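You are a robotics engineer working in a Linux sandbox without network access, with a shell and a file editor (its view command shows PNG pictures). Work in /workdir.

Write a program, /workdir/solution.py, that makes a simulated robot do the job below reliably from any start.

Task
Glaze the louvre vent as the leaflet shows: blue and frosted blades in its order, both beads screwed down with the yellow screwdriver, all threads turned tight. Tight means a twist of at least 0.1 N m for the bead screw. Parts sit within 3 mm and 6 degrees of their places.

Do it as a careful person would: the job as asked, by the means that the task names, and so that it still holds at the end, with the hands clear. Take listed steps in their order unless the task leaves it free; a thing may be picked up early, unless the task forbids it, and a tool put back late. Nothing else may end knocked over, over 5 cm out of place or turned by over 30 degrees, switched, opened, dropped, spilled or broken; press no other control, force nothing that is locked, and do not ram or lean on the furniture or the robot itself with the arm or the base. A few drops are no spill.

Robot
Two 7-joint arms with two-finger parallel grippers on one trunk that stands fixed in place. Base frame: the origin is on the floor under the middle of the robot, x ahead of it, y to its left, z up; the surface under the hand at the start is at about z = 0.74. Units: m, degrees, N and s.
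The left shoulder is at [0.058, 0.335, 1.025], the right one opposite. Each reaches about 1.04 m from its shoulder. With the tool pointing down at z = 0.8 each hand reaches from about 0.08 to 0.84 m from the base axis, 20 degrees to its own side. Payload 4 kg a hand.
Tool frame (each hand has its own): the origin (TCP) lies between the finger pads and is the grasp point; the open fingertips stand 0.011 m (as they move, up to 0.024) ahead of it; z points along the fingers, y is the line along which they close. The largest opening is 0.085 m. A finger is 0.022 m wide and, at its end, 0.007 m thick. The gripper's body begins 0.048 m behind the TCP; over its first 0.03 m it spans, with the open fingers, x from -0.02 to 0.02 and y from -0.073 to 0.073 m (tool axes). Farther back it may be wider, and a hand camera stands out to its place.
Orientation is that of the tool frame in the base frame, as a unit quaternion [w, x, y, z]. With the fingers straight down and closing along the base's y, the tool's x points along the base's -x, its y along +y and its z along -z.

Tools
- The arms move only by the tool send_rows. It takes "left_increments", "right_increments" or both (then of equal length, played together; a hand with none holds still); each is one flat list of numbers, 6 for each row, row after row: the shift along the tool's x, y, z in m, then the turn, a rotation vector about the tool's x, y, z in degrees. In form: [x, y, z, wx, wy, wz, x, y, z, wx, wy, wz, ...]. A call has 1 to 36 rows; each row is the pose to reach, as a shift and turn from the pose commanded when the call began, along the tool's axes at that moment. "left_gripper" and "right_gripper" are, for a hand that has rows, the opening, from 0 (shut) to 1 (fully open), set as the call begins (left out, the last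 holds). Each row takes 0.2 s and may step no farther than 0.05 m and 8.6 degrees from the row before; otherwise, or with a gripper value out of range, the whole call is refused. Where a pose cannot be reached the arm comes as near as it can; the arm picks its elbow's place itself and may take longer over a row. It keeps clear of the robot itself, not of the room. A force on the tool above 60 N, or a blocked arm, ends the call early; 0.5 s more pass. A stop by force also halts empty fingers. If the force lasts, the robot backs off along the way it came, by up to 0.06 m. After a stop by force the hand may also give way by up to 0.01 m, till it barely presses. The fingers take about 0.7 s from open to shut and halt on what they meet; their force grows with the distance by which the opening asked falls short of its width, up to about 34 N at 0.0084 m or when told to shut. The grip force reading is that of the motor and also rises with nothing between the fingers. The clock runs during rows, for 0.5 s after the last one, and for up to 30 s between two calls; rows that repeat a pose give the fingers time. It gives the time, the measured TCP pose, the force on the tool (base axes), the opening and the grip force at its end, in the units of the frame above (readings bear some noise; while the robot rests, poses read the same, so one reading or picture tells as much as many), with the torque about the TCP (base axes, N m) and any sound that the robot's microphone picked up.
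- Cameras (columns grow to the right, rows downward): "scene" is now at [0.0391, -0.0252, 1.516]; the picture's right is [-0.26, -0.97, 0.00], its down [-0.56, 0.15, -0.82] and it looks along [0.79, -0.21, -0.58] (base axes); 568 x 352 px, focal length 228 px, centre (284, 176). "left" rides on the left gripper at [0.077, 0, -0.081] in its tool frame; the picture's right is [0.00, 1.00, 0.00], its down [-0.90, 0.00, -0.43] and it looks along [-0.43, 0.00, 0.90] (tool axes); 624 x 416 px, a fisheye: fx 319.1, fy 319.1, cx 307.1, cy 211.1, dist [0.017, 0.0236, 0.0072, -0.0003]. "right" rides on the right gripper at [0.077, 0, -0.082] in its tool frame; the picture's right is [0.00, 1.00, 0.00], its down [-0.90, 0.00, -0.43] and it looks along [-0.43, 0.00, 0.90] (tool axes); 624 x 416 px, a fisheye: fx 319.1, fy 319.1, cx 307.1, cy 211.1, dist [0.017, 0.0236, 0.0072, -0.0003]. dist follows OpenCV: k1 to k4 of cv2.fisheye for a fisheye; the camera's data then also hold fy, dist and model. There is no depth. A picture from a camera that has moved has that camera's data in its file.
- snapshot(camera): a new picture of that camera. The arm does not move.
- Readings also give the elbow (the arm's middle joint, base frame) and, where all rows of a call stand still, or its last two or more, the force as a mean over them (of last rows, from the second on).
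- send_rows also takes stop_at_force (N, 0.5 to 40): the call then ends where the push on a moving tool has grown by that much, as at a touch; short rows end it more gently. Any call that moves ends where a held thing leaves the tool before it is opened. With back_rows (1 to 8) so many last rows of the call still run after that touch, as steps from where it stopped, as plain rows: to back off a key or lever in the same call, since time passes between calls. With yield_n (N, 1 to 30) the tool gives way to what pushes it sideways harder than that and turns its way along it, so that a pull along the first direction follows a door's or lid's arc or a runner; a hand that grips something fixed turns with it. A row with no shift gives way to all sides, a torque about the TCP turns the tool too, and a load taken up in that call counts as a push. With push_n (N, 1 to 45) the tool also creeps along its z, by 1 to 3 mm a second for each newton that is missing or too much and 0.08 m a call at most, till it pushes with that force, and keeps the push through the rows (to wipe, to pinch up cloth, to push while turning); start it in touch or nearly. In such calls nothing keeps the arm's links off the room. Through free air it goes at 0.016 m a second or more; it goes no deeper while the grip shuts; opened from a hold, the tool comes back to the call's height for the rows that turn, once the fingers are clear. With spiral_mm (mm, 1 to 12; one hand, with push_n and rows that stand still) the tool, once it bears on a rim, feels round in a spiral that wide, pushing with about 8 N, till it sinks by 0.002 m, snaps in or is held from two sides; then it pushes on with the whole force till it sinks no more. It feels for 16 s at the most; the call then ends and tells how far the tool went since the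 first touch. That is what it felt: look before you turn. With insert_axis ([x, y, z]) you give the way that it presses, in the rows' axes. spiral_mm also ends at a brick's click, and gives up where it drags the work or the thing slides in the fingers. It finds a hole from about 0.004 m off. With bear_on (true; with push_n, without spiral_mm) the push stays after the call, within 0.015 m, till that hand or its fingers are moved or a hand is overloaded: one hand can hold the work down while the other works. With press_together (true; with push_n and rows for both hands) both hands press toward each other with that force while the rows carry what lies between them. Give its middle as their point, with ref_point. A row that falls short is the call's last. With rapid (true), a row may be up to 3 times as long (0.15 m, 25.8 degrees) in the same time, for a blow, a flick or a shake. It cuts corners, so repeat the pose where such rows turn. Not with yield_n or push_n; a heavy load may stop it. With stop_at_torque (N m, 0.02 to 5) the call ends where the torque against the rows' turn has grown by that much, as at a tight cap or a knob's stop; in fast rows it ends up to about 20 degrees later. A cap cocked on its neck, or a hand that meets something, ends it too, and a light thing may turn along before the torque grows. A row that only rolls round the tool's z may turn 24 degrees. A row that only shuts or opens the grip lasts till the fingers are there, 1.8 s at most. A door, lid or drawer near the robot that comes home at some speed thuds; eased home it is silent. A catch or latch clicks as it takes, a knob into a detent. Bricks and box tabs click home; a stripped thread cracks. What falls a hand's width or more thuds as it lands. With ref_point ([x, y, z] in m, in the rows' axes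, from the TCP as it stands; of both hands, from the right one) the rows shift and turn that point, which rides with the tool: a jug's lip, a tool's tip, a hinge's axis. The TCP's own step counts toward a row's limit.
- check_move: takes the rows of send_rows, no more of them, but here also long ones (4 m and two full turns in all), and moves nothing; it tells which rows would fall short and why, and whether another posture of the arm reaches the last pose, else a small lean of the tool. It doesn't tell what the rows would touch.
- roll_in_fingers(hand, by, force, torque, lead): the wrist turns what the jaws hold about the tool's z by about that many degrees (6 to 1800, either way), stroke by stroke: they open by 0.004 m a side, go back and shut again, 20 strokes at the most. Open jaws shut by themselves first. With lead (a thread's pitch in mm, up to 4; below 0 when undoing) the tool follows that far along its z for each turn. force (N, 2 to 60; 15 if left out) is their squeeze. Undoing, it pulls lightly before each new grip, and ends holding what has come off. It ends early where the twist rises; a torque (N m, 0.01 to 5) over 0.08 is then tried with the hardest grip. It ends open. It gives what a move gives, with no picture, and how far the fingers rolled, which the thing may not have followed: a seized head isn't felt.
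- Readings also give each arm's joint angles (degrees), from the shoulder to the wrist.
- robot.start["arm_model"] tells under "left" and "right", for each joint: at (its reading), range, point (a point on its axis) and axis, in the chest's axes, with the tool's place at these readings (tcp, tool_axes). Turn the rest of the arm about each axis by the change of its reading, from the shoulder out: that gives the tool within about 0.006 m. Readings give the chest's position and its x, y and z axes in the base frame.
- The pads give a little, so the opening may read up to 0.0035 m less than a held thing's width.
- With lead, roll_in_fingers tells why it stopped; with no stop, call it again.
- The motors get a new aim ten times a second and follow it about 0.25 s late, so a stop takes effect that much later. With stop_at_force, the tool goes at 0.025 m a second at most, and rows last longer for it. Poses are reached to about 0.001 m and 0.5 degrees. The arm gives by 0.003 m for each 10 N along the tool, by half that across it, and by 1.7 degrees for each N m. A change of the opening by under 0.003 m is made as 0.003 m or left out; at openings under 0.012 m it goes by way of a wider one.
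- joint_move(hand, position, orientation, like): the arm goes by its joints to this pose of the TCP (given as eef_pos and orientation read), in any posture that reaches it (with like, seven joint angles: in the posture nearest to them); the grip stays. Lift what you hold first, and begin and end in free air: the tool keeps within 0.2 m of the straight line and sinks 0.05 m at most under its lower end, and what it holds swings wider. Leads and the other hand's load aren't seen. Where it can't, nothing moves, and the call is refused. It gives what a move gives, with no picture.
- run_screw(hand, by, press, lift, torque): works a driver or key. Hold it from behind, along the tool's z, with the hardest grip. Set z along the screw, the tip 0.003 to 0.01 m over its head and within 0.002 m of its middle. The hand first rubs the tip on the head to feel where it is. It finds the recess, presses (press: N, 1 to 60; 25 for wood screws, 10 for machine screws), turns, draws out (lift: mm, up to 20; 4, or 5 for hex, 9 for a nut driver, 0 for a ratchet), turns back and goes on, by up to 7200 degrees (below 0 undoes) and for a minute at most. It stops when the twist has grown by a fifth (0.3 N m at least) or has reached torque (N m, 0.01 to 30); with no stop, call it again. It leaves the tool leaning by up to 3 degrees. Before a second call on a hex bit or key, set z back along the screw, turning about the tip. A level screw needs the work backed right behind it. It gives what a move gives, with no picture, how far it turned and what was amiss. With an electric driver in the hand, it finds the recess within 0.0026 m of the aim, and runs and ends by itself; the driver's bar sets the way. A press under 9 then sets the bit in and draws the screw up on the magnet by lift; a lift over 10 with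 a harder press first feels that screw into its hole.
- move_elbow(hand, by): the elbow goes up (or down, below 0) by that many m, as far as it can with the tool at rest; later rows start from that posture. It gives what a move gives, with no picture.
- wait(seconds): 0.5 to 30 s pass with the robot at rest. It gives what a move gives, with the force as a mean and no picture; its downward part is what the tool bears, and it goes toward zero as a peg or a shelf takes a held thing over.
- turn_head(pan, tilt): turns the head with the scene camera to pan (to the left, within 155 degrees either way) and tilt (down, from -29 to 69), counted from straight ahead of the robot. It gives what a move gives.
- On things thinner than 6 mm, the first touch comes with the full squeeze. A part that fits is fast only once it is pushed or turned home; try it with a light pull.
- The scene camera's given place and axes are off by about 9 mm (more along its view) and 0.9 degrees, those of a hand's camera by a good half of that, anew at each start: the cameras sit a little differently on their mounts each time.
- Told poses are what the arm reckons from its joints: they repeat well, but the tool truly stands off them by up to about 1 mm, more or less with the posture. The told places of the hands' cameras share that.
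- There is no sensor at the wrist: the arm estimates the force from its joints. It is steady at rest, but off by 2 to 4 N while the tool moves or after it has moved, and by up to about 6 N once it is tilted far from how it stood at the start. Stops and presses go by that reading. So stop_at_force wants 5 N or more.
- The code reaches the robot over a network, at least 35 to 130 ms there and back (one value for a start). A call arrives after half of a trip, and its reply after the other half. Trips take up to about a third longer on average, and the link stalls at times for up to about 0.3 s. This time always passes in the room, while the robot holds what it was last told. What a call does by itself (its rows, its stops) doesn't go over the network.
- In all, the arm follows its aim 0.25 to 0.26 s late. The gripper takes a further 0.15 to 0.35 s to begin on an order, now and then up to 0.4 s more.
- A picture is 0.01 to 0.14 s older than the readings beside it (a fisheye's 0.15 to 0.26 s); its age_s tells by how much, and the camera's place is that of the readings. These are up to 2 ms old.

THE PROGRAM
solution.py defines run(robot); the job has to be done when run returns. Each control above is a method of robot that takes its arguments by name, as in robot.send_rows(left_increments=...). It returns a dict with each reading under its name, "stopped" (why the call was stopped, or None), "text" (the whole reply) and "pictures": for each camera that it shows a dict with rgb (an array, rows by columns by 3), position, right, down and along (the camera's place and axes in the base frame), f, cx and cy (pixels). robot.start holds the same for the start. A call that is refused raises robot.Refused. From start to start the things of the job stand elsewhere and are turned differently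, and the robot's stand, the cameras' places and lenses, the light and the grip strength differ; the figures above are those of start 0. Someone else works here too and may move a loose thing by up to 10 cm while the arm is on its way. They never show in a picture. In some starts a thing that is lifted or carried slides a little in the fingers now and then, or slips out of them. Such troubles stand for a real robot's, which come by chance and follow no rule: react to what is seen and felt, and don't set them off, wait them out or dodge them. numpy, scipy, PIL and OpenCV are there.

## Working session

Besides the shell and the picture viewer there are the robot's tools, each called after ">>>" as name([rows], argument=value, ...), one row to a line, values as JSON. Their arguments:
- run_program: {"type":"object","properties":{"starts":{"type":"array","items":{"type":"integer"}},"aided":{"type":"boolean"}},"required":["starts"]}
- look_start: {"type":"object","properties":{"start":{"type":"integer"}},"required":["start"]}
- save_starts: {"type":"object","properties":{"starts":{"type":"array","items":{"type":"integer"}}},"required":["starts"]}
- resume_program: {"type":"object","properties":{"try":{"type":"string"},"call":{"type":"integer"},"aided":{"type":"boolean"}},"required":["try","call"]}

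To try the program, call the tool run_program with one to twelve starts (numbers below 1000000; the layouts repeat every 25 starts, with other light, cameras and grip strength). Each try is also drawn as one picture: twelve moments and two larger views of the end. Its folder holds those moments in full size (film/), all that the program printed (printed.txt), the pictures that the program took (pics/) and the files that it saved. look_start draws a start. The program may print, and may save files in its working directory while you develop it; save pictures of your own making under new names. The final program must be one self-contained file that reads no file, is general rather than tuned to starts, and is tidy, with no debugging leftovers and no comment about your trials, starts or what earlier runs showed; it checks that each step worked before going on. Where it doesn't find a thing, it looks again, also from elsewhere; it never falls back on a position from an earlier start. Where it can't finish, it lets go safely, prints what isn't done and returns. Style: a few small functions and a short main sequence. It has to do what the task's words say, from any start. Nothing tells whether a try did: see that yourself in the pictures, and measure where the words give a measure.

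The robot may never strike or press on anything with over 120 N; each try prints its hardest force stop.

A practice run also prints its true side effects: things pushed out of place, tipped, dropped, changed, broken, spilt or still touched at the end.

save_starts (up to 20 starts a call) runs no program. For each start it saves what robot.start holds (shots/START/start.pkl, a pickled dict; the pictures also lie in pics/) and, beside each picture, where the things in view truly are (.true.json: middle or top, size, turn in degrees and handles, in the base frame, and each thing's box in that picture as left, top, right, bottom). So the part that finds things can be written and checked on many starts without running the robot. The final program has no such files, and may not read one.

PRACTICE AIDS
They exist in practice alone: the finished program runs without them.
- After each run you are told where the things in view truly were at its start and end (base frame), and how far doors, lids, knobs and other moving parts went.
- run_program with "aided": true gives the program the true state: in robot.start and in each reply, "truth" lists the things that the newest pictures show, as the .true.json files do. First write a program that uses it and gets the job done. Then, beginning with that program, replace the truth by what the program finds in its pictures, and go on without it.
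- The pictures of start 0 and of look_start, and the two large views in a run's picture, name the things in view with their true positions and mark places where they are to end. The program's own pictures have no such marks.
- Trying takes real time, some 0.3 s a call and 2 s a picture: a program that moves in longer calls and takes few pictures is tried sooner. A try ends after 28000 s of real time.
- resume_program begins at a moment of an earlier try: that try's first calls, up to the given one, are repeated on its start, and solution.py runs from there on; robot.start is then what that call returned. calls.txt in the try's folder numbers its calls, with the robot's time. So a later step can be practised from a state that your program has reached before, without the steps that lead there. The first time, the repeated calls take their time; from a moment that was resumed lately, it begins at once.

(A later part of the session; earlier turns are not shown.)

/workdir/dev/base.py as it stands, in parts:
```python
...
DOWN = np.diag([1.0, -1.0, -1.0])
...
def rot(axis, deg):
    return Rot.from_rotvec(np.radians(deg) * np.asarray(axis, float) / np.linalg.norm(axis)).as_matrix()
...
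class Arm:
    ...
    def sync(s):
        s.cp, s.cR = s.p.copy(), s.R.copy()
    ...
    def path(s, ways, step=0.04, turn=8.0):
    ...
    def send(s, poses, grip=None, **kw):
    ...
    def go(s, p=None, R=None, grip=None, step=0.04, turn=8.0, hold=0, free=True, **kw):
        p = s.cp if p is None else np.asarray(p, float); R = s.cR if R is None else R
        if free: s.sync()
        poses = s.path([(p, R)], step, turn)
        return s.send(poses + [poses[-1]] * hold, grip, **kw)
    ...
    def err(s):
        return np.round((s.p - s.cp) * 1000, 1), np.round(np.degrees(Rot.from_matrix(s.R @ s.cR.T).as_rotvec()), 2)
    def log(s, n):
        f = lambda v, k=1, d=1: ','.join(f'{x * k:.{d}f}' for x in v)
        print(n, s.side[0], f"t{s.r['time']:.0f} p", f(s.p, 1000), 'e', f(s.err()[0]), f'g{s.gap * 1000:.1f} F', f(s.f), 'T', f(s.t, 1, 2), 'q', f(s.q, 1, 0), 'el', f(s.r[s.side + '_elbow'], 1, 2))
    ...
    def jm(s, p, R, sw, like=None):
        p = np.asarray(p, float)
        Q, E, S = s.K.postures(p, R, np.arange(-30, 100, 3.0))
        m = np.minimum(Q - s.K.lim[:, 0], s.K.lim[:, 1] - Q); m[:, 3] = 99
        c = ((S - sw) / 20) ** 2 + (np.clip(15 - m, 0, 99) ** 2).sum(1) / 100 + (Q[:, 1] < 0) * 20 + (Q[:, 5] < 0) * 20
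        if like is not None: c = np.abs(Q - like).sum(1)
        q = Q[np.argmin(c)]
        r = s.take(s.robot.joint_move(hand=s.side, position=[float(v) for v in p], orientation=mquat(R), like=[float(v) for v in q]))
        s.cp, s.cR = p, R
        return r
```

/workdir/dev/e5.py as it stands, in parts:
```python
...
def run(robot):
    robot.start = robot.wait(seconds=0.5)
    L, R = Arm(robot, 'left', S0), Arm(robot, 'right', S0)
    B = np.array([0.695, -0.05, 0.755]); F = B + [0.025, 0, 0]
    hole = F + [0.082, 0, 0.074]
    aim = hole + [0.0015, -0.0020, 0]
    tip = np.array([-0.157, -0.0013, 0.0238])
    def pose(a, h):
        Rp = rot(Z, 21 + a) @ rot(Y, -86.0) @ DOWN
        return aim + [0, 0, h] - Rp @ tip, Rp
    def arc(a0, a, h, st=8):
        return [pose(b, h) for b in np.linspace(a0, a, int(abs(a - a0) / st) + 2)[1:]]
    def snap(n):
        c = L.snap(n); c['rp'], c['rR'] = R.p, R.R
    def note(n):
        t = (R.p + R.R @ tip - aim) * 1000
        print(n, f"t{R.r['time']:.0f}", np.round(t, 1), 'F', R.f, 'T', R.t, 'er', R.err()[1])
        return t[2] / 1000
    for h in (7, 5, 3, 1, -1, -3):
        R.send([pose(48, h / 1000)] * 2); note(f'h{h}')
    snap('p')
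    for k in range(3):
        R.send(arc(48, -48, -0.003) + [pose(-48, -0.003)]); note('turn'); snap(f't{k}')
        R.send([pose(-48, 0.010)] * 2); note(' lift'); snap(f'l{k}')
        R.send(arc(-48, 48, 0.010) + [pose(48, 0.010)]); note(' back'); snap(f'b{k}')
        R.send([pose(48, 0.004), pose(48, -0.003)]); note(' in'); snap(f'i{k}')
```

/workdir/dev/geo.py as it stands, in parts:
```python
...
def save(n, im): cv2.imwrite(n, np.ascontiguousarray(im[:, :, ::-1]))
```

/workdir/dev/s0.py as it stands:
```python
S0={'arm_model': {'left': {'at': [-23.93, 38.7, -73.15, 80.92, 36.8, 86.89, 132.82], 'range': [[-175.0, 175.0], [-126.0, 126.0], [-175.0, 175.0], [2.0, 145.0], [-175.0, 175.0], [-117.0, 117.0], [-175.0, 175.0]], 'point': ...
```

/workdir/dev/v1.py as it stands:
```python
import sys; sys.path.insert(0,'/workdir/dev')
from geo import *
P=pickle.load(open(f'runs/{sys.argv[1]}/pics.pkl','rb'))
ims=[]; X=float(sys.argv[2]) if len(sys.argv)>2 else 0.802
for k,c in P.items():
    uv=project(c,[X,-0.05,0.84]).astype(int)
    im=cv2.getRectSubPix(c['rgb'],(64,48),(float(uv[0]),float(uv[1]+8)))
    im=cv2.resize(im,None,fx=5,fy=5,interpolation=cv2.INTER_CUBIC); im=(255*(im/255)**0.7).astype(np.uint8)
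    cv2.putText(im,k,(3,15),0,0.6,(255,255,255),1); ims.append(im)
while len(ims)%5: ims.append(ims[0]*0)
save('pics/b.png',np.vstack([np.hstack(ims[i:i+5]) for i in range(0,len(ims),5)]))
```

View /workdir/pics/b.png

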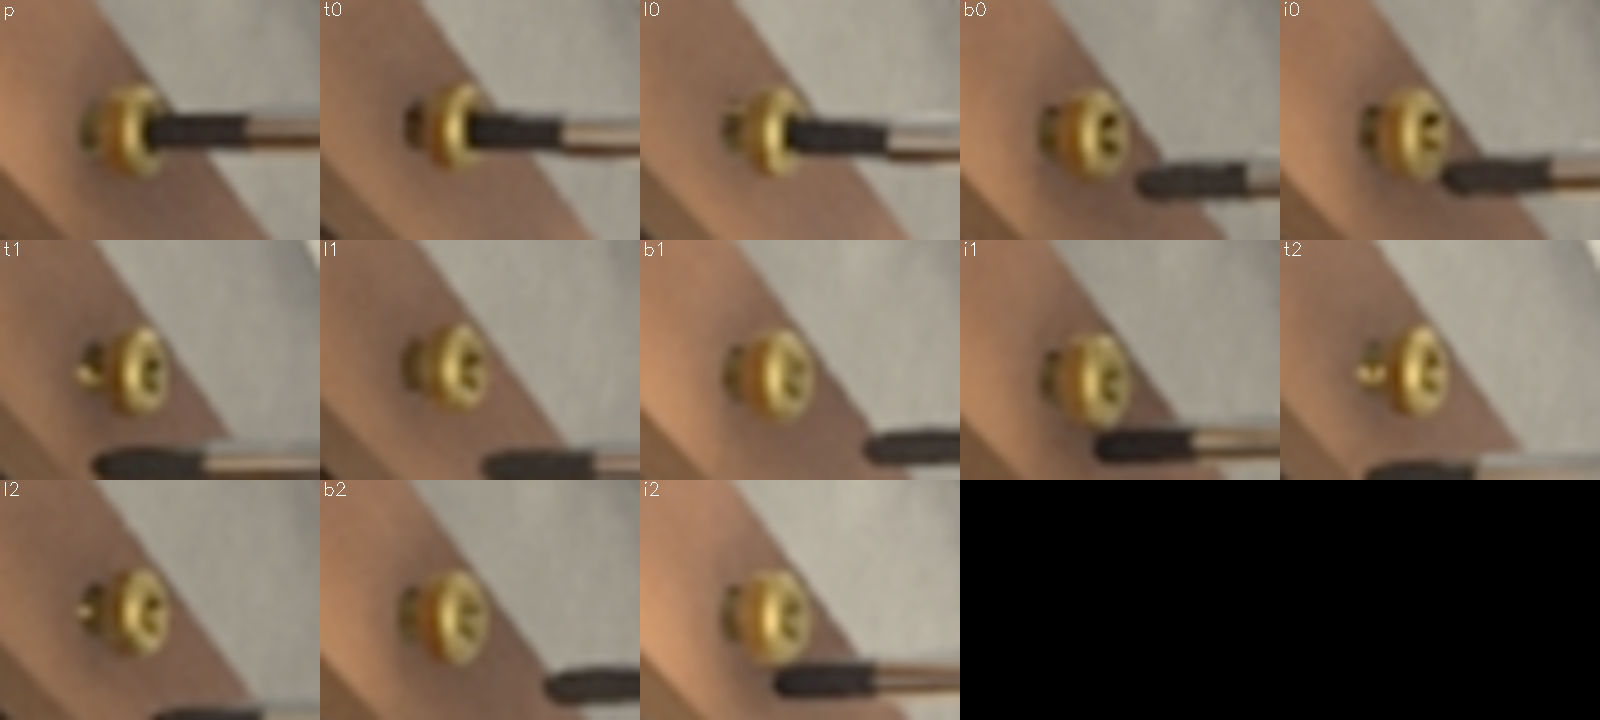

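```bash
cd /workdir; python - <<'E'
s=open('dev/e5.py').read()
a=s.index("    for h in (7, 5")
s=s[:a]+'''    W = rot(X, -70) @ rot(Y, -25) @ DOWN
    L.go(hole + [-0.045, 0.075, 0.065], W, grip=0.03, hold=1)
    R.send([pose(48, 0.004), pose(48, -0.003)]); note(' in'); snap('p')
    for k in range(5):
        R.send(arc(48, -48, -0.003) + [pose(-48, -0.003)]); note('turn'); snap(f't{k}')
        R.send([pose(-48, 0.011)] * 2); note(' lift'); snap(f'l{k}')
        R.send(arc(-48, 48, 0.011) + [pose(48, 0.011)]); note(' back'); snap(f'b{k}')
        R.sync()
        R.send([pose(48, 0.006), pose(48, 0.002), pose(48, -0.003)]); note(' in'); snap(f'i{k}')
'''
open('dev/e5.py','w').write(s)
E
cat dev/base.py dev/kin.py dev/s0.py dev/e5.py > solution.py
```

```text
(no output)
```

>>> resume_program(try="runs/011_start0", call=91)

```text
start 0: the program ran to its end; ended at 192 s after 44 calls; force stops 0; side effects: louvre driver is still touched; picture: runs/014_start0/film.png
truly, at the start (base frame, m): blue blade middle [0.695, 0.196, 0.79], turned -90.0 degrees; frosted blade middle [0.695, 0.16, 0.79], turned -90.0 degrees; frosted blade middle [0.695, 0.268, 0.79], turned -90.0 degrees; blue blade middle [0.695, 0.232, 0.79], turned -90.0 degrees; frosted blade middle [0.695, 0.34, 0.79], turned -90.0 degrees; blue blade middle [0.695, 0.304, 0.79], turned -90.0 degrees; glazing bead middle [0.695, -0.265, 0.768], turned 0.0 degrees; glazing bead middle [0.695, -0.325, 0.768], turned 0.0 degrees; bead screw middle [0.579, -0.15, 0.764], turned -162.0 degrees; bead screw middle [0.524, -0.329, 0.749], turned -6.0 degrees; louvre frame middle [0.72, -0.05, 0.79], turned -90.0 degrees; louvre job board middle [0.695, -0.05, 0.755], turned -90.0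 degrees; cross screwdriver middle [0.74, -0.41, 0.77], turned 0.0 degrees
truly, at the end (base frame, m): blue blade middle [0.695, 0.196, 0.79], turned -90.0 degrees; frosted blade middle [0.695, 0.16, 0.79], turned -90.0 degrees; frosted blade middle [0.695, 0.268, 0.79], turned -90.0 degrees; blue blade middle [0.695, 0.232, 0.79], turned -90.0 degrees; frosted blade middle [0.695, 0.34, 0.79], turned -90.0 degrees; blue blade middle [0.695, 0.304, 0.79], turned -90.0 degrees; glazing bead middle [0.802, -0.05, 0.824], turned 90.0 degrees; glazing bead middle [0.639, -0.05, 0.824], turned 90.0 degrees; bead screw middle [0.802, -0.05, 0.827], turned 2.0 degrees; bead screw middle [0.638, -0.05, 0.828], turned 9.0 degrees; cross screwdriver middle [0.805, -0.056, 0.933], turned -64.0 degrees; louvre frame middle [0.72, -0.05, 0.79], turned -90.0 degrees; louvre job board middle [0.695, -0.05, 0.755], turned -90.0 degrees; louvre leaflet middle [1.081, -0.314, 0.873], turned -92.0 degrees
 in t142 [-0.6  2.3  4.4] F [-3.8  0.6  8. ] T [-0.04  0.21 -0.05] er [ 0.5  -0.01  0.24]
turn t146 [ 1.  -1.7  3.3] F [-4.5  1.7  7.2] T [-0.27 -0.13 -0.12] er [-0.24 -0.11 -0.08]
 lift t147 [-0.4  0.4  9.9] F [-3.9  3.6 -1.8] T [-0.13 -0.36 -0.15] er [0.14 0.05 0.24]
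 back t151 [-0.2  0.  10.1] F [-2.4  0.6 -1.8] T [ 0.01 -0.1  -0.08] er [ 0.16  0.04 -0.23]
 in t152 [-0.   2.6  3. ] F [-2.6 -0.4  5.8] T [0.01 0.11 0.12] er [ 0.55 -0.07  0.42]
turn t156 [ 1.2 -2.8  3.1] F [-3.6  2.2  5.6] T [-0.27 -0.33 -0.15] er [-0.57 -0.45  0.02]
 lift t157 [ 0.  -0.1 11.1] F [-4.7  3.7 -0.2] T [ 0.   -0.33 -0.31] er [-0.21 -0.03  0.25]
 back t161 [-0.7 -0.4 11.2] F [-1.8  1.5  0.4] T [-0.21  0.15 -0.23] er [-0.15 -0.06  0.32]
 in t162 [2.6 2.1 5.2] F [-3.8 -1.9  6.5] T [-0.17  0.11 -0.16] er [ 0.57 -0.57 -0.26]
turn t166 [ 2.5 -1.   4.9] F [-3.5  3.4  8.1] T [-0.22 -0.31 -0.5 ] er [-0.01 -0.5  -0.25]
 lift t167 [-0.1  0.9 11.5] F [-4.8  1.5  0.3] T [ 0.04 -0.14 -0.04] er [ 0.15  0.13 -0.09]
 back t171 [ 0.6  1.4 11.4] F [-2.4 -0.1  0.6] T [-0.19  0.19 -0.07] er [ 0.32 -0.05 -0.16]
 in t172 [ 1.1 -1.6 -2. ] F [-1.8 -0.6  2.3] T [-0.2  -0.15 -0.03] er [-0.28 -0.15  0.32]
turn t176 [-0.6 -1.4 -3. ] F [-4.   1.6  2.1] T [-0.02 -0.2  -0.08] er [-0.34  0.16 -0.06]
 lift t177 [-0.5 -0.5 10.8] F [-2.1  4.5  0.6] T [ 0.04 -0.12 -0.38] er [-0.1   0.1   0.17]
 back t181 [-0.8 -2.  11.5] F [-2.3  0.7  0.9] T [-0.28  0.03 -0.13] er [-0.38  0.27  0.13]
 in t182 [ 1.4  0.9 -2.8] F [-2.9  0.  -0.1] T [-0.2  -0.06 -0.05] er [ 0.03 -0.34 -0.03]
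turn t186 [-0.3  0.6 -3.3] F [-3.7  2.7  2. ] T [ 0.03 -0.06 -0.21] er [-0.04  0.01  0.07]
 lift t187 [ 0.4  1.4 10.3] F [-3.   3.9  0. ] T [ 0.04 -0.23 -0.36] er [ 0.26 -0.15  0.23]
 back t191 [ 1.2  0.8 10.2] F [-3.7 -0.5  1.3] T [-0.39  0.16 -0.26] er [ 0.33 -0.33  0.03]
 in t192 [ 0.6  0.2 -2.5] F [-1.2  0.1  0.3] T [-0.14  0.06  0.14] er [-0.17 -0.18  0.08]
```

```bash
cd /workdir; python dev/v1.py 014_start0; cat runs/014_start0/printed.txt
```

```text
 in t142 [-0.6  2.3  4.4] F [-3.8  0.6  8. ] T [-0.04  0.21 -0.05] er [ 0.5  -0.01  0.24]
turn t146 [ 1.  -1.7  3.3] F [-4.5  1.7  7.2] T [-0.27 -0.13 -0.12] er [-0.24 -0.11 -0.08]
 lift t147 [-0.4  0.4  9.9] F [-3.9  3.6 -1.8] T [-0.13 -0.36 -0.15] er [0.14 0.05 0.24]
 back t151 [-0.2  0.  10.1] F [-2.4  0.6 -1.8] T [ 0.01 -0.1  -0.08] er [ 0.16  0.04 -0.23]
 in t152 [-0.   2.6  3. ] F [-2.6 -0.4  5.8] T [0.01 0.11 0.12] er [ 0.55 -0.07  0.42]
turn t156 [ 1.2 -2.8  3.1] F [-3.6  2.2  5.6] T [-0.27 -0.33 -0.15] er [-0.57 -0.45  0.02]
 lift t157 [ 0.  -0.1 11.1] F [-4.7  3.7 -0.2] T [ 0.   -0.33 -0.31] er [-0.21 -0.03  0.25]
 back t161 [-0.7 -0.4 11.2] F [-1.8  1.5  0.4] T [-0.21  0.15 -0.23] er [-0.15 -0.06  0.32]
 in t162 [2.6 2.1 5.2] F [-3.8 -1.9  6.5] T [-0.17  0.11 -0.16] er [ 0.57 -0.57 -0.26]
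turn t166 [ 2.5 -1.   4.9] F [-3.5  3.4  8.1] T [-0.22 -0.31 -0.5 ] er [-0.01 -0.5  -0.25]
 lift t167 [-0.1  0.9 11.5] F [-4.8  1.5  0.3] T [ 0.04 -0.14 -0.04] er [ 0.15  0.13 -0.09]
 back t171 [ 0.6  1.4 11.4] F [-2.4 -0.1  0.6] T [-0.19  0.19 -0.07] er [ 0.32 -0.05 -0.16]
 in t172 [ 1.1 -1.6 -2. ] F [-1.8 -0.6  2.3] T [-0.2  -0.15 -0.03] er [-0.28 -0.15  0.32]
turn t176 [-0.6 -1.4 -3. ] F [-4.   1.6  2.1] T [-0.02 -0.2  -0.08] er [-0.34  0.16 -0.06]
 lift t177 [-0.5 -0.5 10.8] F [-2.1  4.5  0.6] T [ 0.04 -0.12 -0.38] er [-0.1   0.1   0.17]
 back t181 [-0.8 -2.  11.5] F [-2.3  0.7  0.9] T [-0.28  0.03 -0.13] er [-0.38  0.27  0.13]
 in t182 [ 1.4  0.9 -2.8] F [-2.9  0.  -0.1] T [-0.2  -0.06 -0.05] er [ 0.03 -0.34 -0.03]
turn t186 [-0.3  0.6 -3.3] F [-3.7  2.7  2. ] T [ 0.03 -0.06 -0.21] er [-0.04  0.01  0.07]
 lift t187 [ 0.4  1.4 10.3] F [-3.   3.9  0. ] T [ 0.04 -0.23 -0.36] er [ 0.26 -0.15  0.23]
 back t191 [ 1.2  0.8 10.2] F [-3.7 -0.5  1.3] T [-0.39  0.16 -0.26] er [ 0.33 -0.33  0.03]
 in t192 [ 0.6  0.2 -2.5] F [-1.2  0.1  0.3] T [-0.14  0.06  0.14] er [-0.17 -0.18  0.08]
```

View /workdir/pics/b.png

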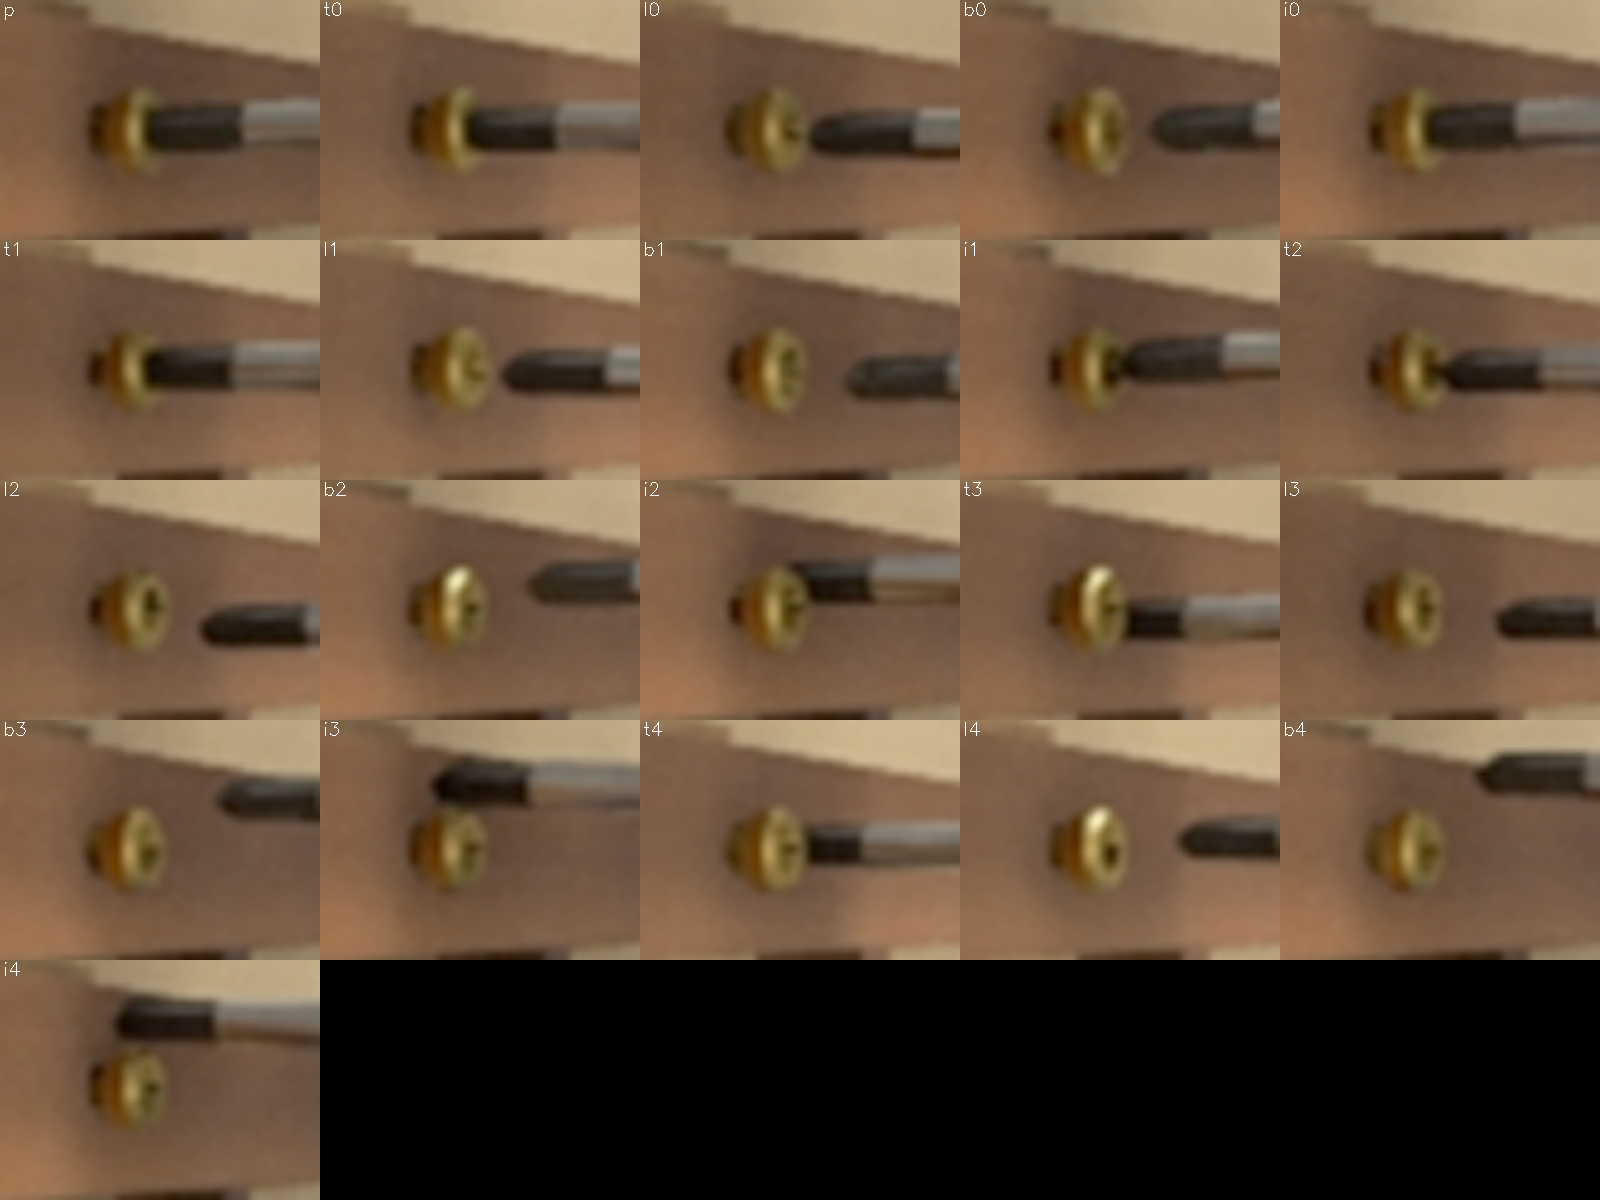

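```bash
cd /workdir; cat > dev/tipv.py <<'E'
def project(c, P):
    v = (np.asarray(P, float) - c['position']) @ np.array([c['right'], c['down'], c['along']]).T
    r = np.hypot(v[..., 0], v[..., 1]) + 1e-12
    t = np.arctan2(r, v[..., 2]); k = c['dist']; t2 = t * t
    d = t * (1 + t2 * (k[0] + t2 * (k[1] + t2 * (k[2] + t2 * k[3])))) / r
    return np.stack([c['cx'] + c['f'] * d * v[..., 0], c['cy'] + c['fy'] * d * v[..., 1]], -1)
def peak(score):
    j, i = np.unravel_index(np.argmax(score[1:-1, 1:-1]), (score.shape[0] - 2, score.shape[1] - 2))
    return i + 1, j + 1, score[j + 1, i + 1]
def contrast(im, inside, outside):
    k = inside / inside.sum() - outside / outside.sum()
    return cv2.filter2D(im, -1, k.astype(np.float32), borderType=cv2.BORDER_REPLICATE)
def side_view(c, hole, dbg=None):
    """head and tip on the upright plane through the hole: (across, height) in m."""
    look = hole - np.array(c['position']); slope = -look[2] / np.hypot(*look[:2])
    n = np.cross(look, Z); n /= np.linalg.norm(n)
    u, v = np.arange(-0.025, 0.025, 0.0002), np.arange(-0.012, 0.045, 0.0002)
    uv = project(c, hole + u[None, :, None] * n + v[:, None, None] * Z).astype(np.float32)
    im = np.log(cv2.remap(c['rgb'].astype(np.float32), uv[..., 0], uv[..., 1], cv2.INTER_LINEAR) + 8)
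    hue = -np.diff(im, axis=2)
    wood = np.median(hue[v < 0.008][:, np.abs(u) < 0.014].reshape(-1, 2), axis=0)
    odd = np.clip(np.linalg.norm(hue - wood, axis=2) / 0.3, 0, 1)
    a, b = np.meshgrid(*[np.arange(-0.016, 0.0161, 0.0002)] * 2)
    def head(r):
        w = slope * np.sqrt(np.clip(r * r - a * a, 0, 1)); grow = r - 0.0052
        return (np.abs(a) < r) & (b < w + grow * 0.5 - 0.0008) & (b > -0.004 - w - grow * 0.5)
    s = contrast(odd.astype(np.float32), head(0.0052), head(0.0075) & ~head(0.0052) & (np.abs(a) > 0.003))
    s[(v < -0.002) | (v > 0.016)] = -9
    i, j, q = peak(s); H = (u[i], v[j], q)
    def tip(g):
        return (np.abs(a) < g + np.clip(0.0008 + b * 0.6, -1, 0.0023)) & (b > -g) & (b < 0.0105 + g)
    s = contrast(-im[..., 0], tip(0), tip(0.0018) & ~tip(0))
    s[v < H[1] - 0.001] = -9
    i, j, q = peak(s); T = (u[i], v[j], q)
    if dbg is not None:
        o = np.clip(np.exp(im) ** 0.7 * 5, 0, 255).astype(np.uint8)
        for P in (H, T): cv2.circle(o, (int((P[0] - u[0]) / 0.0002), int((P[1] - v[0]) / 0.0002)), 2, (255, 0, 0), -1)
        dbg.append(np.hstack([o[::-1, 50:-50], np.repeat((odd[::-1, 50:-50] * 255).astype(np.uint8)[..., None], 3, 2)]))
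    return n, np.array(H), np.array(T)
E
cat > dev/v2.py <<'E'
import sys; sys.path.insert(0,'/workdir/dev')
exec(open('dev/base.py').read()); from geo import save
exec(open('dev/tipv.py').read())
dbg=[]
for run,keys in (('010_start0','mid a45 a-45 y-35'),('011_start0','s0 s30'),('014_start0','l0 b0 l1 b1 l2 b2 l3 b3 l4 b4'),('013_start0','b0 b1')):
    P=pickle.load(open(f'runs/{run}/pics.pkl','rb'))
    for k in keys.split():
        n,H,T=side_view(P[k],np.array([0.797,-0.05,0.829]),dbg); print(k,np.round(H*[1e3,1e3,1],2),np.round(T*[1e3,1e3,1],2))
save('pics/b.png',np.vstack([np.hstack(dbg[i:i+6]) for i in range(0,len(dbg),6)]))
E
python dev/v2.py
```

```text
mid [0.4  9.2  0.79] [-0.4  16.6   0.87]
a45 [0.4  8.2  0.67] [ 1.4  15.2   0.68]
a-45 [0.6  9.2  0.75] [-1.6  17.    0.91]
y-35 [2.2  9.4  0.38] [-2.2  18.6   0.95]
s0 [1.   9.2  0.71] [ 1.  17.4  0.6]
s30 [1.4  9.6  0.42] [ 1.8  18.8   0.87]
l0 [1.   9.2  0.77] [ 1.8  12.    0.78]
b0 [1.2  9.   0.71] [ 1.   14.6   0.54]
l1 [1.   9.2  0.75] [ 1.6  13.2   0.82]
b1 [1.2  8.8  0.73] [ 2.   19.6   0.58]
l2 [1.   8.8  0.76] [ 3.2  16.    0.94]
b2 [0.8  8.6  0.71] [-2.2  17.2   0.56]
l3 [1.   8.6  0.77] [ 2.4  18.6   0.88]
b3 [1.   8.2  0.73] [-5.  18.4  0.7]
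l4 [1.   8.6  0.75] [-0.2  18.6   0.85]
b4 [1.   8.4  0.73] [-8.2 15.6  0.9]
b0 [2.2  9.   0.43] [ 6.8  17.    0.73]
b1 [2.   9.4  0.44] [ 9.6  21.4   0.77]
```

View /workdir/pics/b.png

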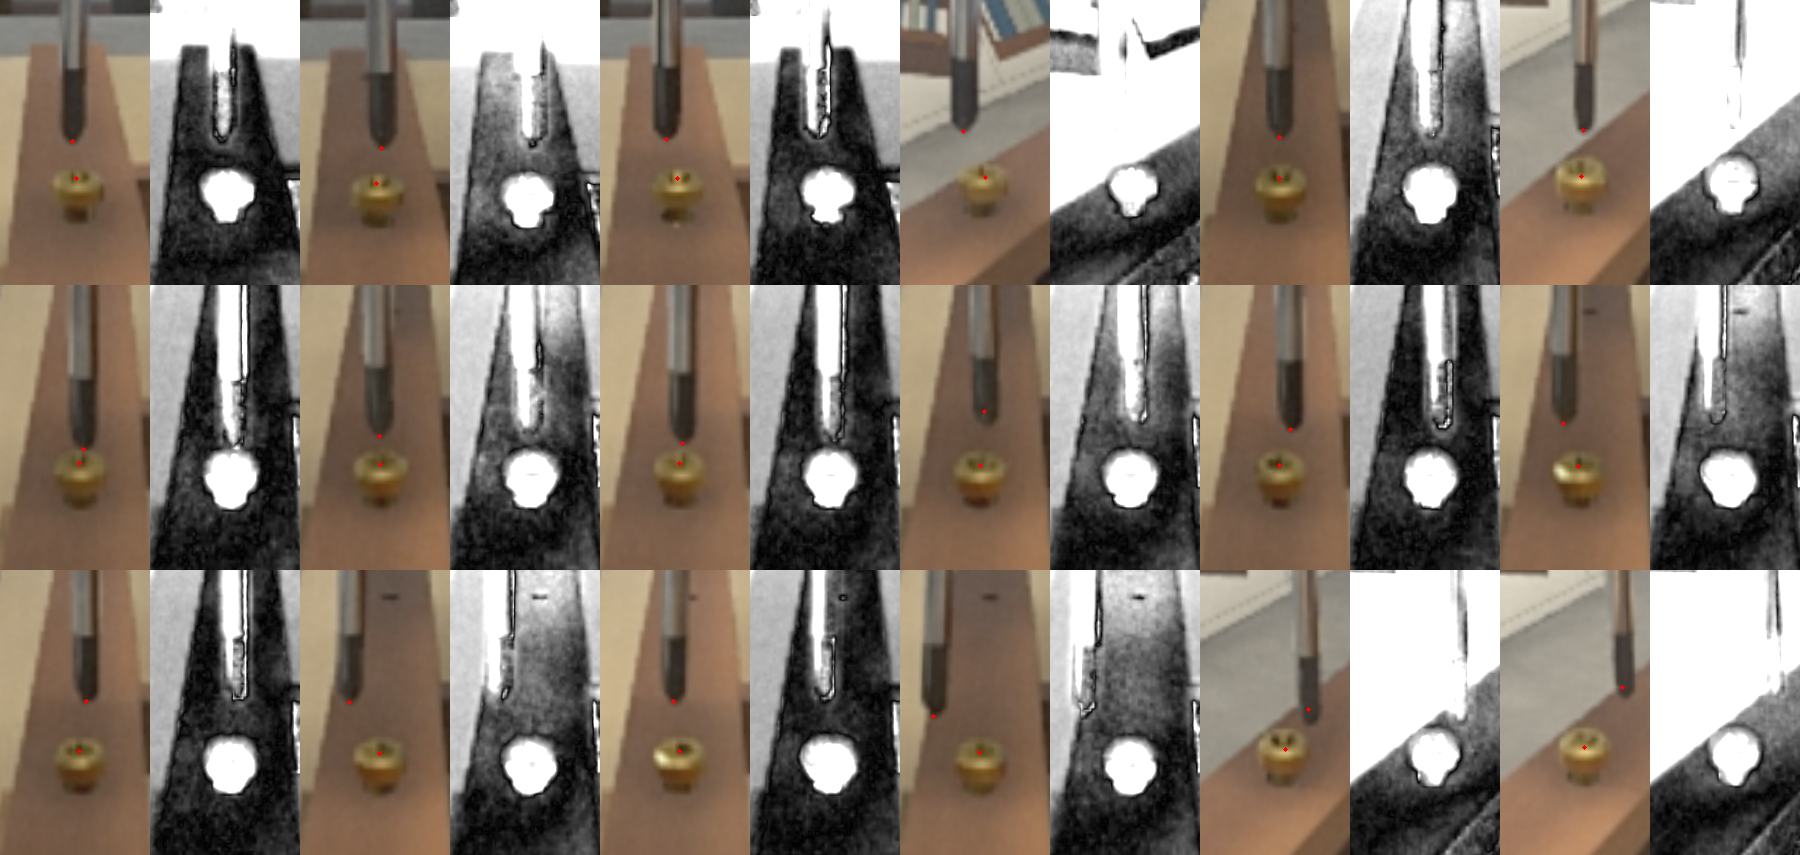

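```bash
cd /workdir; python - <<'E'
s=open('dev/tipv.py').read()
s=s.replace("""    hue = -np.diff(im, axis=2)
    wood = np.median(hue[v < 0.008][:, np.abs(u) < 0.014].reshape(-1, 2), axis=0)
    odd = np.clip(np.linalg.norm(hue - wood, axis=2) / 0.3, 0, 1)
""","""    yellow = im[..., 1] * 2 - im[..., 0] - im[..., 2]
    odd = np.clip((yellow - np.median(yellow[v < 0.008][:, np.abs(u) < 0.014])) / 0.6, 0, 1)
""").replace("(b < 0.0105 + g)","(b < 0.0125 + g)").replace("0.0008 + b * 0.6, -1, 0.0023","0.0008 + b * 0.5, -1, 0.0026")
open('dev/tipv.py','w').write(s)
E
python dev/v2.py
cat > dev/e5.py <<'E'
LEVEL = rot(Y, -90) @ DOWN
class Bit:
    """x = tip in the tool frame, top of the screw, extra offset at the stroke's end"""
    def __init__(s, tip, head, az):
        s.x = np.r_[tip, head, 0, 0, 0]; s.az = az
        s.P = np.diag(np.array([4, 8, 8, 3, 3, 2, 1, 1, 1]) ** 2 * 1e-6)
    def update(s, arm, d, value, sigma, late):
        H = np.r_[d @ arm.R, -d, d * late]
        K = s.P @ H / (H @ s.P @ H + sigma ** 2)
        inn = value - d @ arm.p - H @ s.x
        s.x += K * inn; s.P -= np.outer(K, H @ s.P)
        return inn
    def pose(s, a, h, press=0):
        e = s.x[:3] - [0, 0, 0.011]; e = LEVEL @ e / np.linalg.norm(e); w = np.cross(e, -Z)
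        R = rot(Z, s.az + a) @ Rot.from_rotvec(w).as_matrix() @ LEVEL
        give = rot(Z, s.az + a) @ X * 0.17 + rot(Z, s.az) @ X * 0.13 + Z
        return s.x[3:6] - s.x[6:] * (48 - a) / 96 + h * Z - press * give - R @ s.x[:3], R
    def arc(s, a0, a, h, press=0, st=8.2):
        return [s.pose(b, h, press) for b in np.linspace(a0, a, int(abs(a - a0) / st) + 2)[1:]]
def run(robot):
    robot.start = robot.wait(seconds=0.5)
    L, R = Arm(robot, 'left', S0), Arm(robot, 'right', S0)
    B = np.array([0.695, -0.05, 0.755]); F = B + [0.025, 0, 0]
    hole = F + [0.082, 0, 0.074]
    bit = Bit([-0.157, -0.0013, 0.0238], hole + [0.0015, -0.002, 0.007], 21)
    W = rot(X, -70) @ rot(Y, -25) @ DOWN
    def look(name, late=0):
        c = L.snap(name); n, H, T = side_view(c, hole + [-0.005, 0, 0])
        v = hole - np.array(c['position']); d = np.cross(Z, n); up = Z + d * -v[2] / np.hypot(*v[:2])
        i = bit.update(R, n, T[0] - H[0], 0.0004, late), bit.update(R, up, T[1] - H[1], 0.001, late)
        return f'[{name} H{H[1] * 1e3:.1f} d{(T[0] - H[0]) * 1e3:.1f},{(T[1] - H[1]) * 1e3:.1f} inn{i[0] * 1e3:.1f},{i[1] * 1e3:.1f}]', H[1]
    def note():
        t = (R.p + R.R @ bit.x[:3] - bit.x[3:6]) * 1000
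        return f"({t[0]:.1f},{t[1]:.1f},{t[2]:.1f} F{R.f[2]:.0f} Tz{R.t[2]:.2f} ez{R.err()[1][2]:.2f})"
    R.send([bit.pose(48, 0.006)] * 2); print(look('y30')[0])
    L.go(hole + [-0.045, 0.075, 0.065], W, grip=0.03, hold=1); print(look('y0')[0])
    R.send(bit.arc(48, -48, 0.005) + [bit.pose(-48, 0.005)]); print(look('A', 1)[0])
    R.send(bit.arc(-48, 48, 0.005) + [bit.pose(48, 0.005)]); s, H0 = look('B'); print(s, bit.x * 1000)
    for k in range(20):
        out = f"{k} t{R.r['time']:.0f} "
        R.send([bit.pose(48, 0.002), bit.pose(48, -0.003), bit.pose(48, -0.003, 0.006)]); out += note()
        R.send(bit.arc(48, -48, -0.003, 0.006) + [bit.pose(-48, -0.003, 0.006)]); out += note()
        bit.P += np.diag(np.array([0.5, 1.5, 1.5, 0.15, 0.15, 0.3, 0.1, 0.1, 0.1]) ** 2 * 1e-6)
        R.send([bit.pose(-48, -0.003)] + [bit.pose(-48, 0.004)] * 2); out += look(f'A{k}', 1)[0]
        R.send(bit.arc(-48, 48, 0.004) + [bit.pose(48, 0.004)]); s, H = look(f'B{k}')
        print(out + s, np.round(bit.x[:6] * 1000, 1), flush=True)
        if H0 - H > 0.0036: break
E
cat dev/base.py dev/kin.py dev/s0.py dev/tipv.py dev/e5.py > solution.py
```

```text
mid [0.2  9.   0.73] [-0.4  18.    0.87]
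a45 [0.2  8.2  0.73] [ 1.4  15.    0.72]
a-45 [0.4  9.   0.73] [-1.8  17.    0.95]
y-35 [ 1.4  10.4   0.54] [-2.2  18.6   0.99]
s0 [0.8  9.2  0.76] [ 0.8  18.2   0.68]
s30 [ 1.  11.   0.6] [ 1.8  19.    0.84]
l0 [1.   9.2  0.72] [ 1.6 12.6  0.8]
b0 [1.   9.4  0.72] [ 0.8  15.6   0.63]
l1 [1.   9.4  0.74] [ 1.6  14.2   0.88]
b1 [1.   9.4  0.69] [ 2.   17.4   0.65]
l2 [0.8 9.2 0.7] [ 3.   16.6   0.98]
b2 [0.8 8.8 0.7] [-2.2  17.8   0.62]
l3 [0.8  9.2  0.69] [ 2.2  18.8   0.94]
b3 [0.8  8.6  0.72] [-5.   19.    0.79]
l4 [0.8 8.8 0.7] [-0.2 18.6  0.9]
b4 [0.8  8.4  0.74] [-8.2  16.2   0.91]
b0 [ 1.6  10.8   0.59] [ 6.8  14.8   0.71]
b1 [ 1.6  11.    0.59] [ 9.8  19.6   0.75]
```

>>> resume_program(try="runs/011_start0", call=91)

```text
start 0: the program ran to its end; ended at 351 s after 129 calls; force stops 0; side effects: louvre driver is still touched; picture: runs/015_start0/film.png
truly, at the start (base frame, m): blue blade middle [0.695, 0.196, 0.79], turned -90.0 degrees; frosted blade middle [0.695, 0.16, 0.79], turned -90.0 degrees; frosted blade middle [0.695, 0.268, 0.79], turned -90.0 degrees; blue blade middle [0.695, 0.232, 0.79], turned -90.0 degrees; frosted blade middle [0.695, 0.34, 0.79], turned -90.0 degrees; blue blade middle [0.695, 0.304, 0.79], turned -90.0 degrees; glazing bead middle [0.695, -0.265, 0.768], turned 0.0 degrees; glazing bead middle [0.695, -0.325, 0.768], turned 0.0 degrees; bead screw middle [0.579, -0.15, 0.764], turned -162.0 degrees; bead screw middle [0.524, -0.329, 0.749], turned -6.0 degrees; louvre frame middle [0.72, -0.05, 0.79], turned -90.0 degrees; louvre job board middle [0.695, -0.05, 0.755], turned -90.0 degrees; cross screwdriver middle [0.74, -0.41, 0.77], turned 0.0 degrees
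truly, at the end (base frame, m): blue blade middle [0.695, 0.196, 0.79], turned -90.0 degrees; frosted blade middle [0.695, 0.16, 0.79], turned -90.0 degrees; frosted blade middle [0.695, 0.268, 0.79], turned -90.0 degrees; blue blade middle [0.695, 0.232, 0.79], turned -90.0 degrees; frosted blade middle [0.695, 0.34, 0.79], turned -90.0 degrees; blue blade middle [0.695, 0.304, 0.79], turned -90.0 degrees; glazing bead middle [0.802, -0.051, 0.824], turned 89.0 degrees; glazing bead middle [0.639, -0.051, 0.824], turned 90.0 degrees; bead screw middle [0.802, -0.051, 0.824], turned -139.0 degrees; bead screw middle [0.638, -0.05, 0.828], turned 9.0 degrees; cross screwdriver middle [0.8, -0.052, 0.941], turned -115.0 degrees; louvre frame middle [0.72, -0.051, 0.79], turned -90.0 degrees; louvre job board middle [0.695, -0.05, 0.755], turned -90.0 degrees; louvre leaflet middle [1.081, -0.314, 0.873], turned -92.0 degrees
13)(-0.8,-1.0,-3.9 F5 Tz0.15 ez-0.00)[A6 H8.2 d0.0,3.2 inn-0.2,0.7][B6 H8.0 d1.6,4.0 inn1.0,0.5] [-152.5   -6.7   20.4  801.8  -50.6  834.5]
7 t219 (-0.1,-1.0,-4.2 F6 Tz0.28 ez0.04)(-0.3,-1.2,-4.1 F6 Tz-0.16 ez0.08)[A7 H7.8 d-0.2,4.4 inn-0.5,1.2][B7 H8.0 d0.8,4.8 inn0.2,1.1] [-152.    -6.5   20.8  801.8  -50.5  834.3]
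8 t229 (0.3,-0.9,-4.2 F6 Tz-0.07 ez0.20)(-0.9,-1.7,-4.4 F5 Tz-0.36 ez0.08)[A8 H7.8 d-0.6,4.0 inn-0.5,0.5][B8 H7.6 d1.6,4.8 inn1.7,0.9] [-151.4   -7.8   20.5  801.8  -50.5  834.1]
9 t239 (0.0,0.7,-1.4 F7 Tz0.05 ez-0.13)(-0.0,-1.1,-4.4 F5 Tz-0.20 ez-0.16)[A9 H7.8 d-0.4,4.2 inn-0.1,1.1][B9 H7.4 d1.2,5.2 inn1.0,1.1] [-150.9   -8.    20.2  801.8  -50.5  833.9]
10 t249 (0.4,-1.2,-4.7 F6 Tz-0.25 ez0.08)(-1.1,-1.1,-4.6 F5 Tz-0.11 ez0.08)[A10 H7.6 d-0.8,4.4 inn-0.9,0.7][B10 H7.0 d0.8,5.2 inn1.0,1.7] [-150.3   -8.9   20.5  801.7  -50.5  833.7]
11 t259 (-0.1,-1.5,-4.5 F5 Tz-0.25 ez-0.09)(-1.2,-1.2,-4.3 F5 Tz-0.16 ez-0.07)[A11 H7.4 d-0.6,4.4 inn-1.0,1.3][B11 H7.0 d1.2,5.2 inn1.4,1.0] [-149.6   -9.8   20.9  801.7  -50.5  833.5]
12 t268 (-0.3,-1.1,-4.3 F4 Tz0.03 ez0.09)(-0.9,-0.7,-4.5 F6 Tz-0.19 ez-0.09)[A12 H7.2 d-0.6,4.8 inn-0.8,1.1][B12 H6.8 d1.6,4.8 inn0.7,1.2] [-149.1  -10.1   21.4  801.7  -50.4  833.3]
13 t278 (0.2,-0.7,-4.5 F6 Tz-0.10 ez0.02)(-2.0,-1.0,-4.8 F5 Tz-0.20 ez-0.00)[A13 H7.0 d-0.4,4.8 inn-1.0,0.9][B13 H6.8 d1.4,4.2 inn1.0,0.9] [-148.6  -10.9   21.9  801.7  -50.4  833.2]
14 t289 (0.3,1.1,-1.8 F7 Tz-0.03 ez-0.08)(0.3,-1.0,-2.3 F6 Tz-0.21 ez-0.23)[A14 H7.0 d-1.6,5.8 inn-1.6,2.2][B14 H6.6 d0.6,5.0 inn0.3,1.2] [-147.9  -10.8   23.5  801.6  -50.4  832.9]
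15 t299 (-0.3,0.3,-1.9 F7 Tz0.16 ez0.03)(-0.4,-0.9,-3.7 F8 Tz-0.37 ez0.00)[A15 H6.6 d0.2,5.4 inn-0.1,1.1][B15 H6.8 d0.8,4.8 inn0.3,1.1] [-147.4  -10.5   23.6  801.6  -50.4  832.8]
16 t309 (0.5,-0.7,-3.8 F6 Tz0.07 ez-0.03)(-0.9,-1.0,-4.9 F5 Tz-0.14 ez-0.27)[A16 H6.4 d-0.6,5.4 inn-0.5,1.8][B16 H6.6 d2.0,4.6 inn1.5,0.6] [-146.8  -11.    23.7  801.6  -50.4  832.5]
17 t320 (-0.5,-0.0,-1.8 F7 Tz0.06 ez-0.26)(-0.9,-0.5,-3.7 F7 Tz-0.15 ez-0.36)[A17 H6.4 d0.2,5.2 inn-0.2,1.8][B17 H6.6 d0.6,5.4 inn1.1,0.9] [-146.1  -11.1   23.8  801.6  -50.3  832.3]
18 t330 (-0.5,-0.2,-1.8 F7 Tz0.08 ez0.13)(-0.6,-0.3,-3.6 F6 Tz-0.15 ez-0.02)[A18 H6.6 d0.8,5.4 inn0.1,1.0][B18 H6.6 d0.4,4.4 inn0.2,0.5] [-145.8  -10.6   23.8  801.6  -50.3  832.2]
19 t341 (-0.2,0.6,-1.8 F7 Tz0.17 ez0.04)(-0.7,-0.1,-4.0 F5 Tz0.01 ez-0.10)[A19 H6.6 d0.4,6.0 inn-0.2,1.7][B19 H6.6 d0.8,4.4 inn0.3,1.1] [-145.2  -10.1   24.2  801.6  -50.3  832. ]
```

```bash
cd /workdir; head -14 runs/015_start0/printed.txt
```

```text
[y30 H10.4 d0.0,6.6 inn0.2,1.5]
[y0 H9.4 d-0.6,7.4 inn-0.2,0.9]
[A H9.2 d-2.0,3.6 inn-2.4,-0.3]
[B H9.2 d-0.4,4.8 inn-0.6,0.4] [-156.4945   -1.5325   22.8196  801.9009  -50.7928  835.8305    0.1507    0.0212   -0.0296]
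0 t150 (0.4,-0.4,-2.1 F5 Tz-0.13 ez-0.21)(-0.6,-0.7,-3.2 F6 Tz-0.15 ez0.09)[A0 H9.2 d-0.2,4.0 inn0.1,1.1][B0 H8.8 d0.6,5.2 inn0.9,1.6] [-155.9   -1.8   22.5  801.9  -50.7  835.6]
1 t160 (0.4,-0.5,-3.2 F8 Tz-0.22 ez-0.14)(-0.7,-1.1,-3.6 F7 Tz-0.20 ez-0.17)[A1 H9.0 d-0.2,3.6 inn-0.3,0.2][B1 H8.6 d0.8,5.4 inn0.6,2.1] [-155.3   -2.4   22.   801.7  -50.8  835.5]
2 t169 (0.4,1.9,-0.4 F10 Tz-0.13 ez0.04)(-0.9,-1.0,-3.9 F6 Tz0.05 ez-0.25)[A2 H8.8 d-0.4,5.0 inn-0.1,1.8][B2 H8.8 d1.8,4.2 inn2.1,0.7] [-154.6   -3.2   21.7  801.9  -50.6  835.2]
3 t179 (0.7,-0.6,-3.9 F6 Tz0.06 ez0.22)(-0.3,-1.5,-3.9 F7 Tz-0.23 ez-0.01)[A3 H8.6 d-0.6,4.4 inn-0.0,0.9][B3 H8.4 d1.4,5.0 inn1.4,1.2] [-154.1   -3.9   21.2  801.9  -50.6  835. ]
4 t189 (0.1,1.0,-0.9 F9 Tz-0.06 ez0.16)(-0.7,-1.7,-4.1 F6 Tz-0.21 ez-0.16)[A4 H8.4 d-0.6,4.2 inn-0.5,0.7][B4 H8.0 d1.4,4.8 inn1.3,1.4] [-153.5   -4.9   21.   801.8  -50.6  834.8]
5 t199 (0.4,-1.1,-4.0 F6 Tz0.15 ez0.04)(-0.5,-1.4,-4.1 F6 Tz-0.15 ez0.25)[A5 H8.4 d-0.2,3.8 inn-0.4,0.6][B5 H8.0 d1.4,4.0 inn1.8,1.3] [-152.8   -6.2   20.5  801.8  -50.6  834.6]
6 t209 (0.2,0.7,-3.8 F5 Tz-0.25 ez-0.13)(-0.8,-1.0,-3.9 F5 Tz0.15 ez-0.00)[A6 H8.2 d0.0,3.2 inn-0.2,0.7][B6 H8.0 d1.6,4.0 inn1.0,0.5] [-152.5   -6.7   20.4  801.8  -50.6  834.5]
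7 t219 (-0.1,-1.0,-4.2 F6 Tz0.28 ez0.04)(-0.3,-1.2,-4.1 F6 Tz-0.16 ez0.08)[A7 H7.8 d-0.2,4.4 inn-0.5,1.2][B7 H8.0 d0.8,4.8 inn0.2,1.1] [-152.    -6.5   20.8  801.8  -50.5  834.3]
8 t229 (0.3,-0.9,-4.2 F6 Tz-0.07 ez0.20)(-0.9,-1.7,-4.4 F5 Tz-0.36 ez0.08)[A8 H7.8 d-0.6,4.0 inn-0.5,0.5][B8 H7.6 d1.6,4.8 inn1.7,0.9] [-151.4   -7.8   20.5  801.8  -50.5  834.1]
9 t239 (0.0,0.7,-1.4 F7 Tz0.05 ez-0.13)(-0.0,-1.1,-4.4 F5 Tz-0.20 ez-0.16)[A9 H7.8 d-0.4,4.2 inn-0.1,1.1][B9 H7.4 d1.2,5.2 inn1.0,1.1] [-150.9   -8.    20.2  801.8  -50.5  833.9]
```

```bash
cd /workdir; cat > dev/v3.py <<'E'
import sys; sys.path.insert(0,'/workdir/dev')
exec(open('dev/base.py').read()); from geo import save
exec(open('dev/tipv.py').read())
dbg=[]
P=pickle.load(open(f'runs/{sys.argv[1]}/pics.pkl','rb'))
ims=[]
for k in sys.argv[2].split():
    side_view(P[k],np.array([0.797,-0.05,0.829]),dbg); im=cv2.resize(dbg[-1][130:260,35:125],None,fx=2,fy=2,interpolation=cv2.INTER_CUBIC); cv2.putText(im,k,(3,15),0,0.6,(255,255,255),1); ims.append(im)
while len(ims)%9: ims.append(ims[0]*0)
save('pics/b.png',np.vstack([np.hstack(ims[i:i+9]) for i in range(0,len(ims),9)]))
E
python dev/v3.py 015_start0 "B A0 A3 A6 A9 A11 A12 B12 A13 B13 A14 B14 A15 B15 A16 A17 A18 A19"; grep -n "" runs/015_start0/calls.txt | sed -n '175,200p' | cut -c1-100 | tr '\n' ';'; grep -i -c sound runs/015_start0/printed.txt
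```

```text
175:175 274.6 s send_rows;176:176 274.7 s snapshot;177:177 278.4 s send_rows;178:178 278.5 s snapshot;179:179 279.9 s send_rows;180:180 283.6 s send_rows;181:181 284.8 s send_rows;182:182 284.8 s snapshot;183:183 288.6 s send_rows;184:184 288.6 s snapshot;185:185 289.9 s send_rows;186:186 293.6 s send_rows;187:187 294.7 s send_rows;188:188 294.8 s snapshot;189:189 298.7 s send_rows;190:190 298.8 s snapshot;191:191 300.0 s send_rows;192:192 303.8 s send_rows;193:193 305.0 s send_rows;194:194 305.1 s snapshot;195:195 309.2 s send_rows;196:196 309.3 s snapshot;197:197 310.5 s send_rows;198:198 314.4 s send_rows;199:199 315.6 s send_rows;200:200 315.7 s snapshot;0
```

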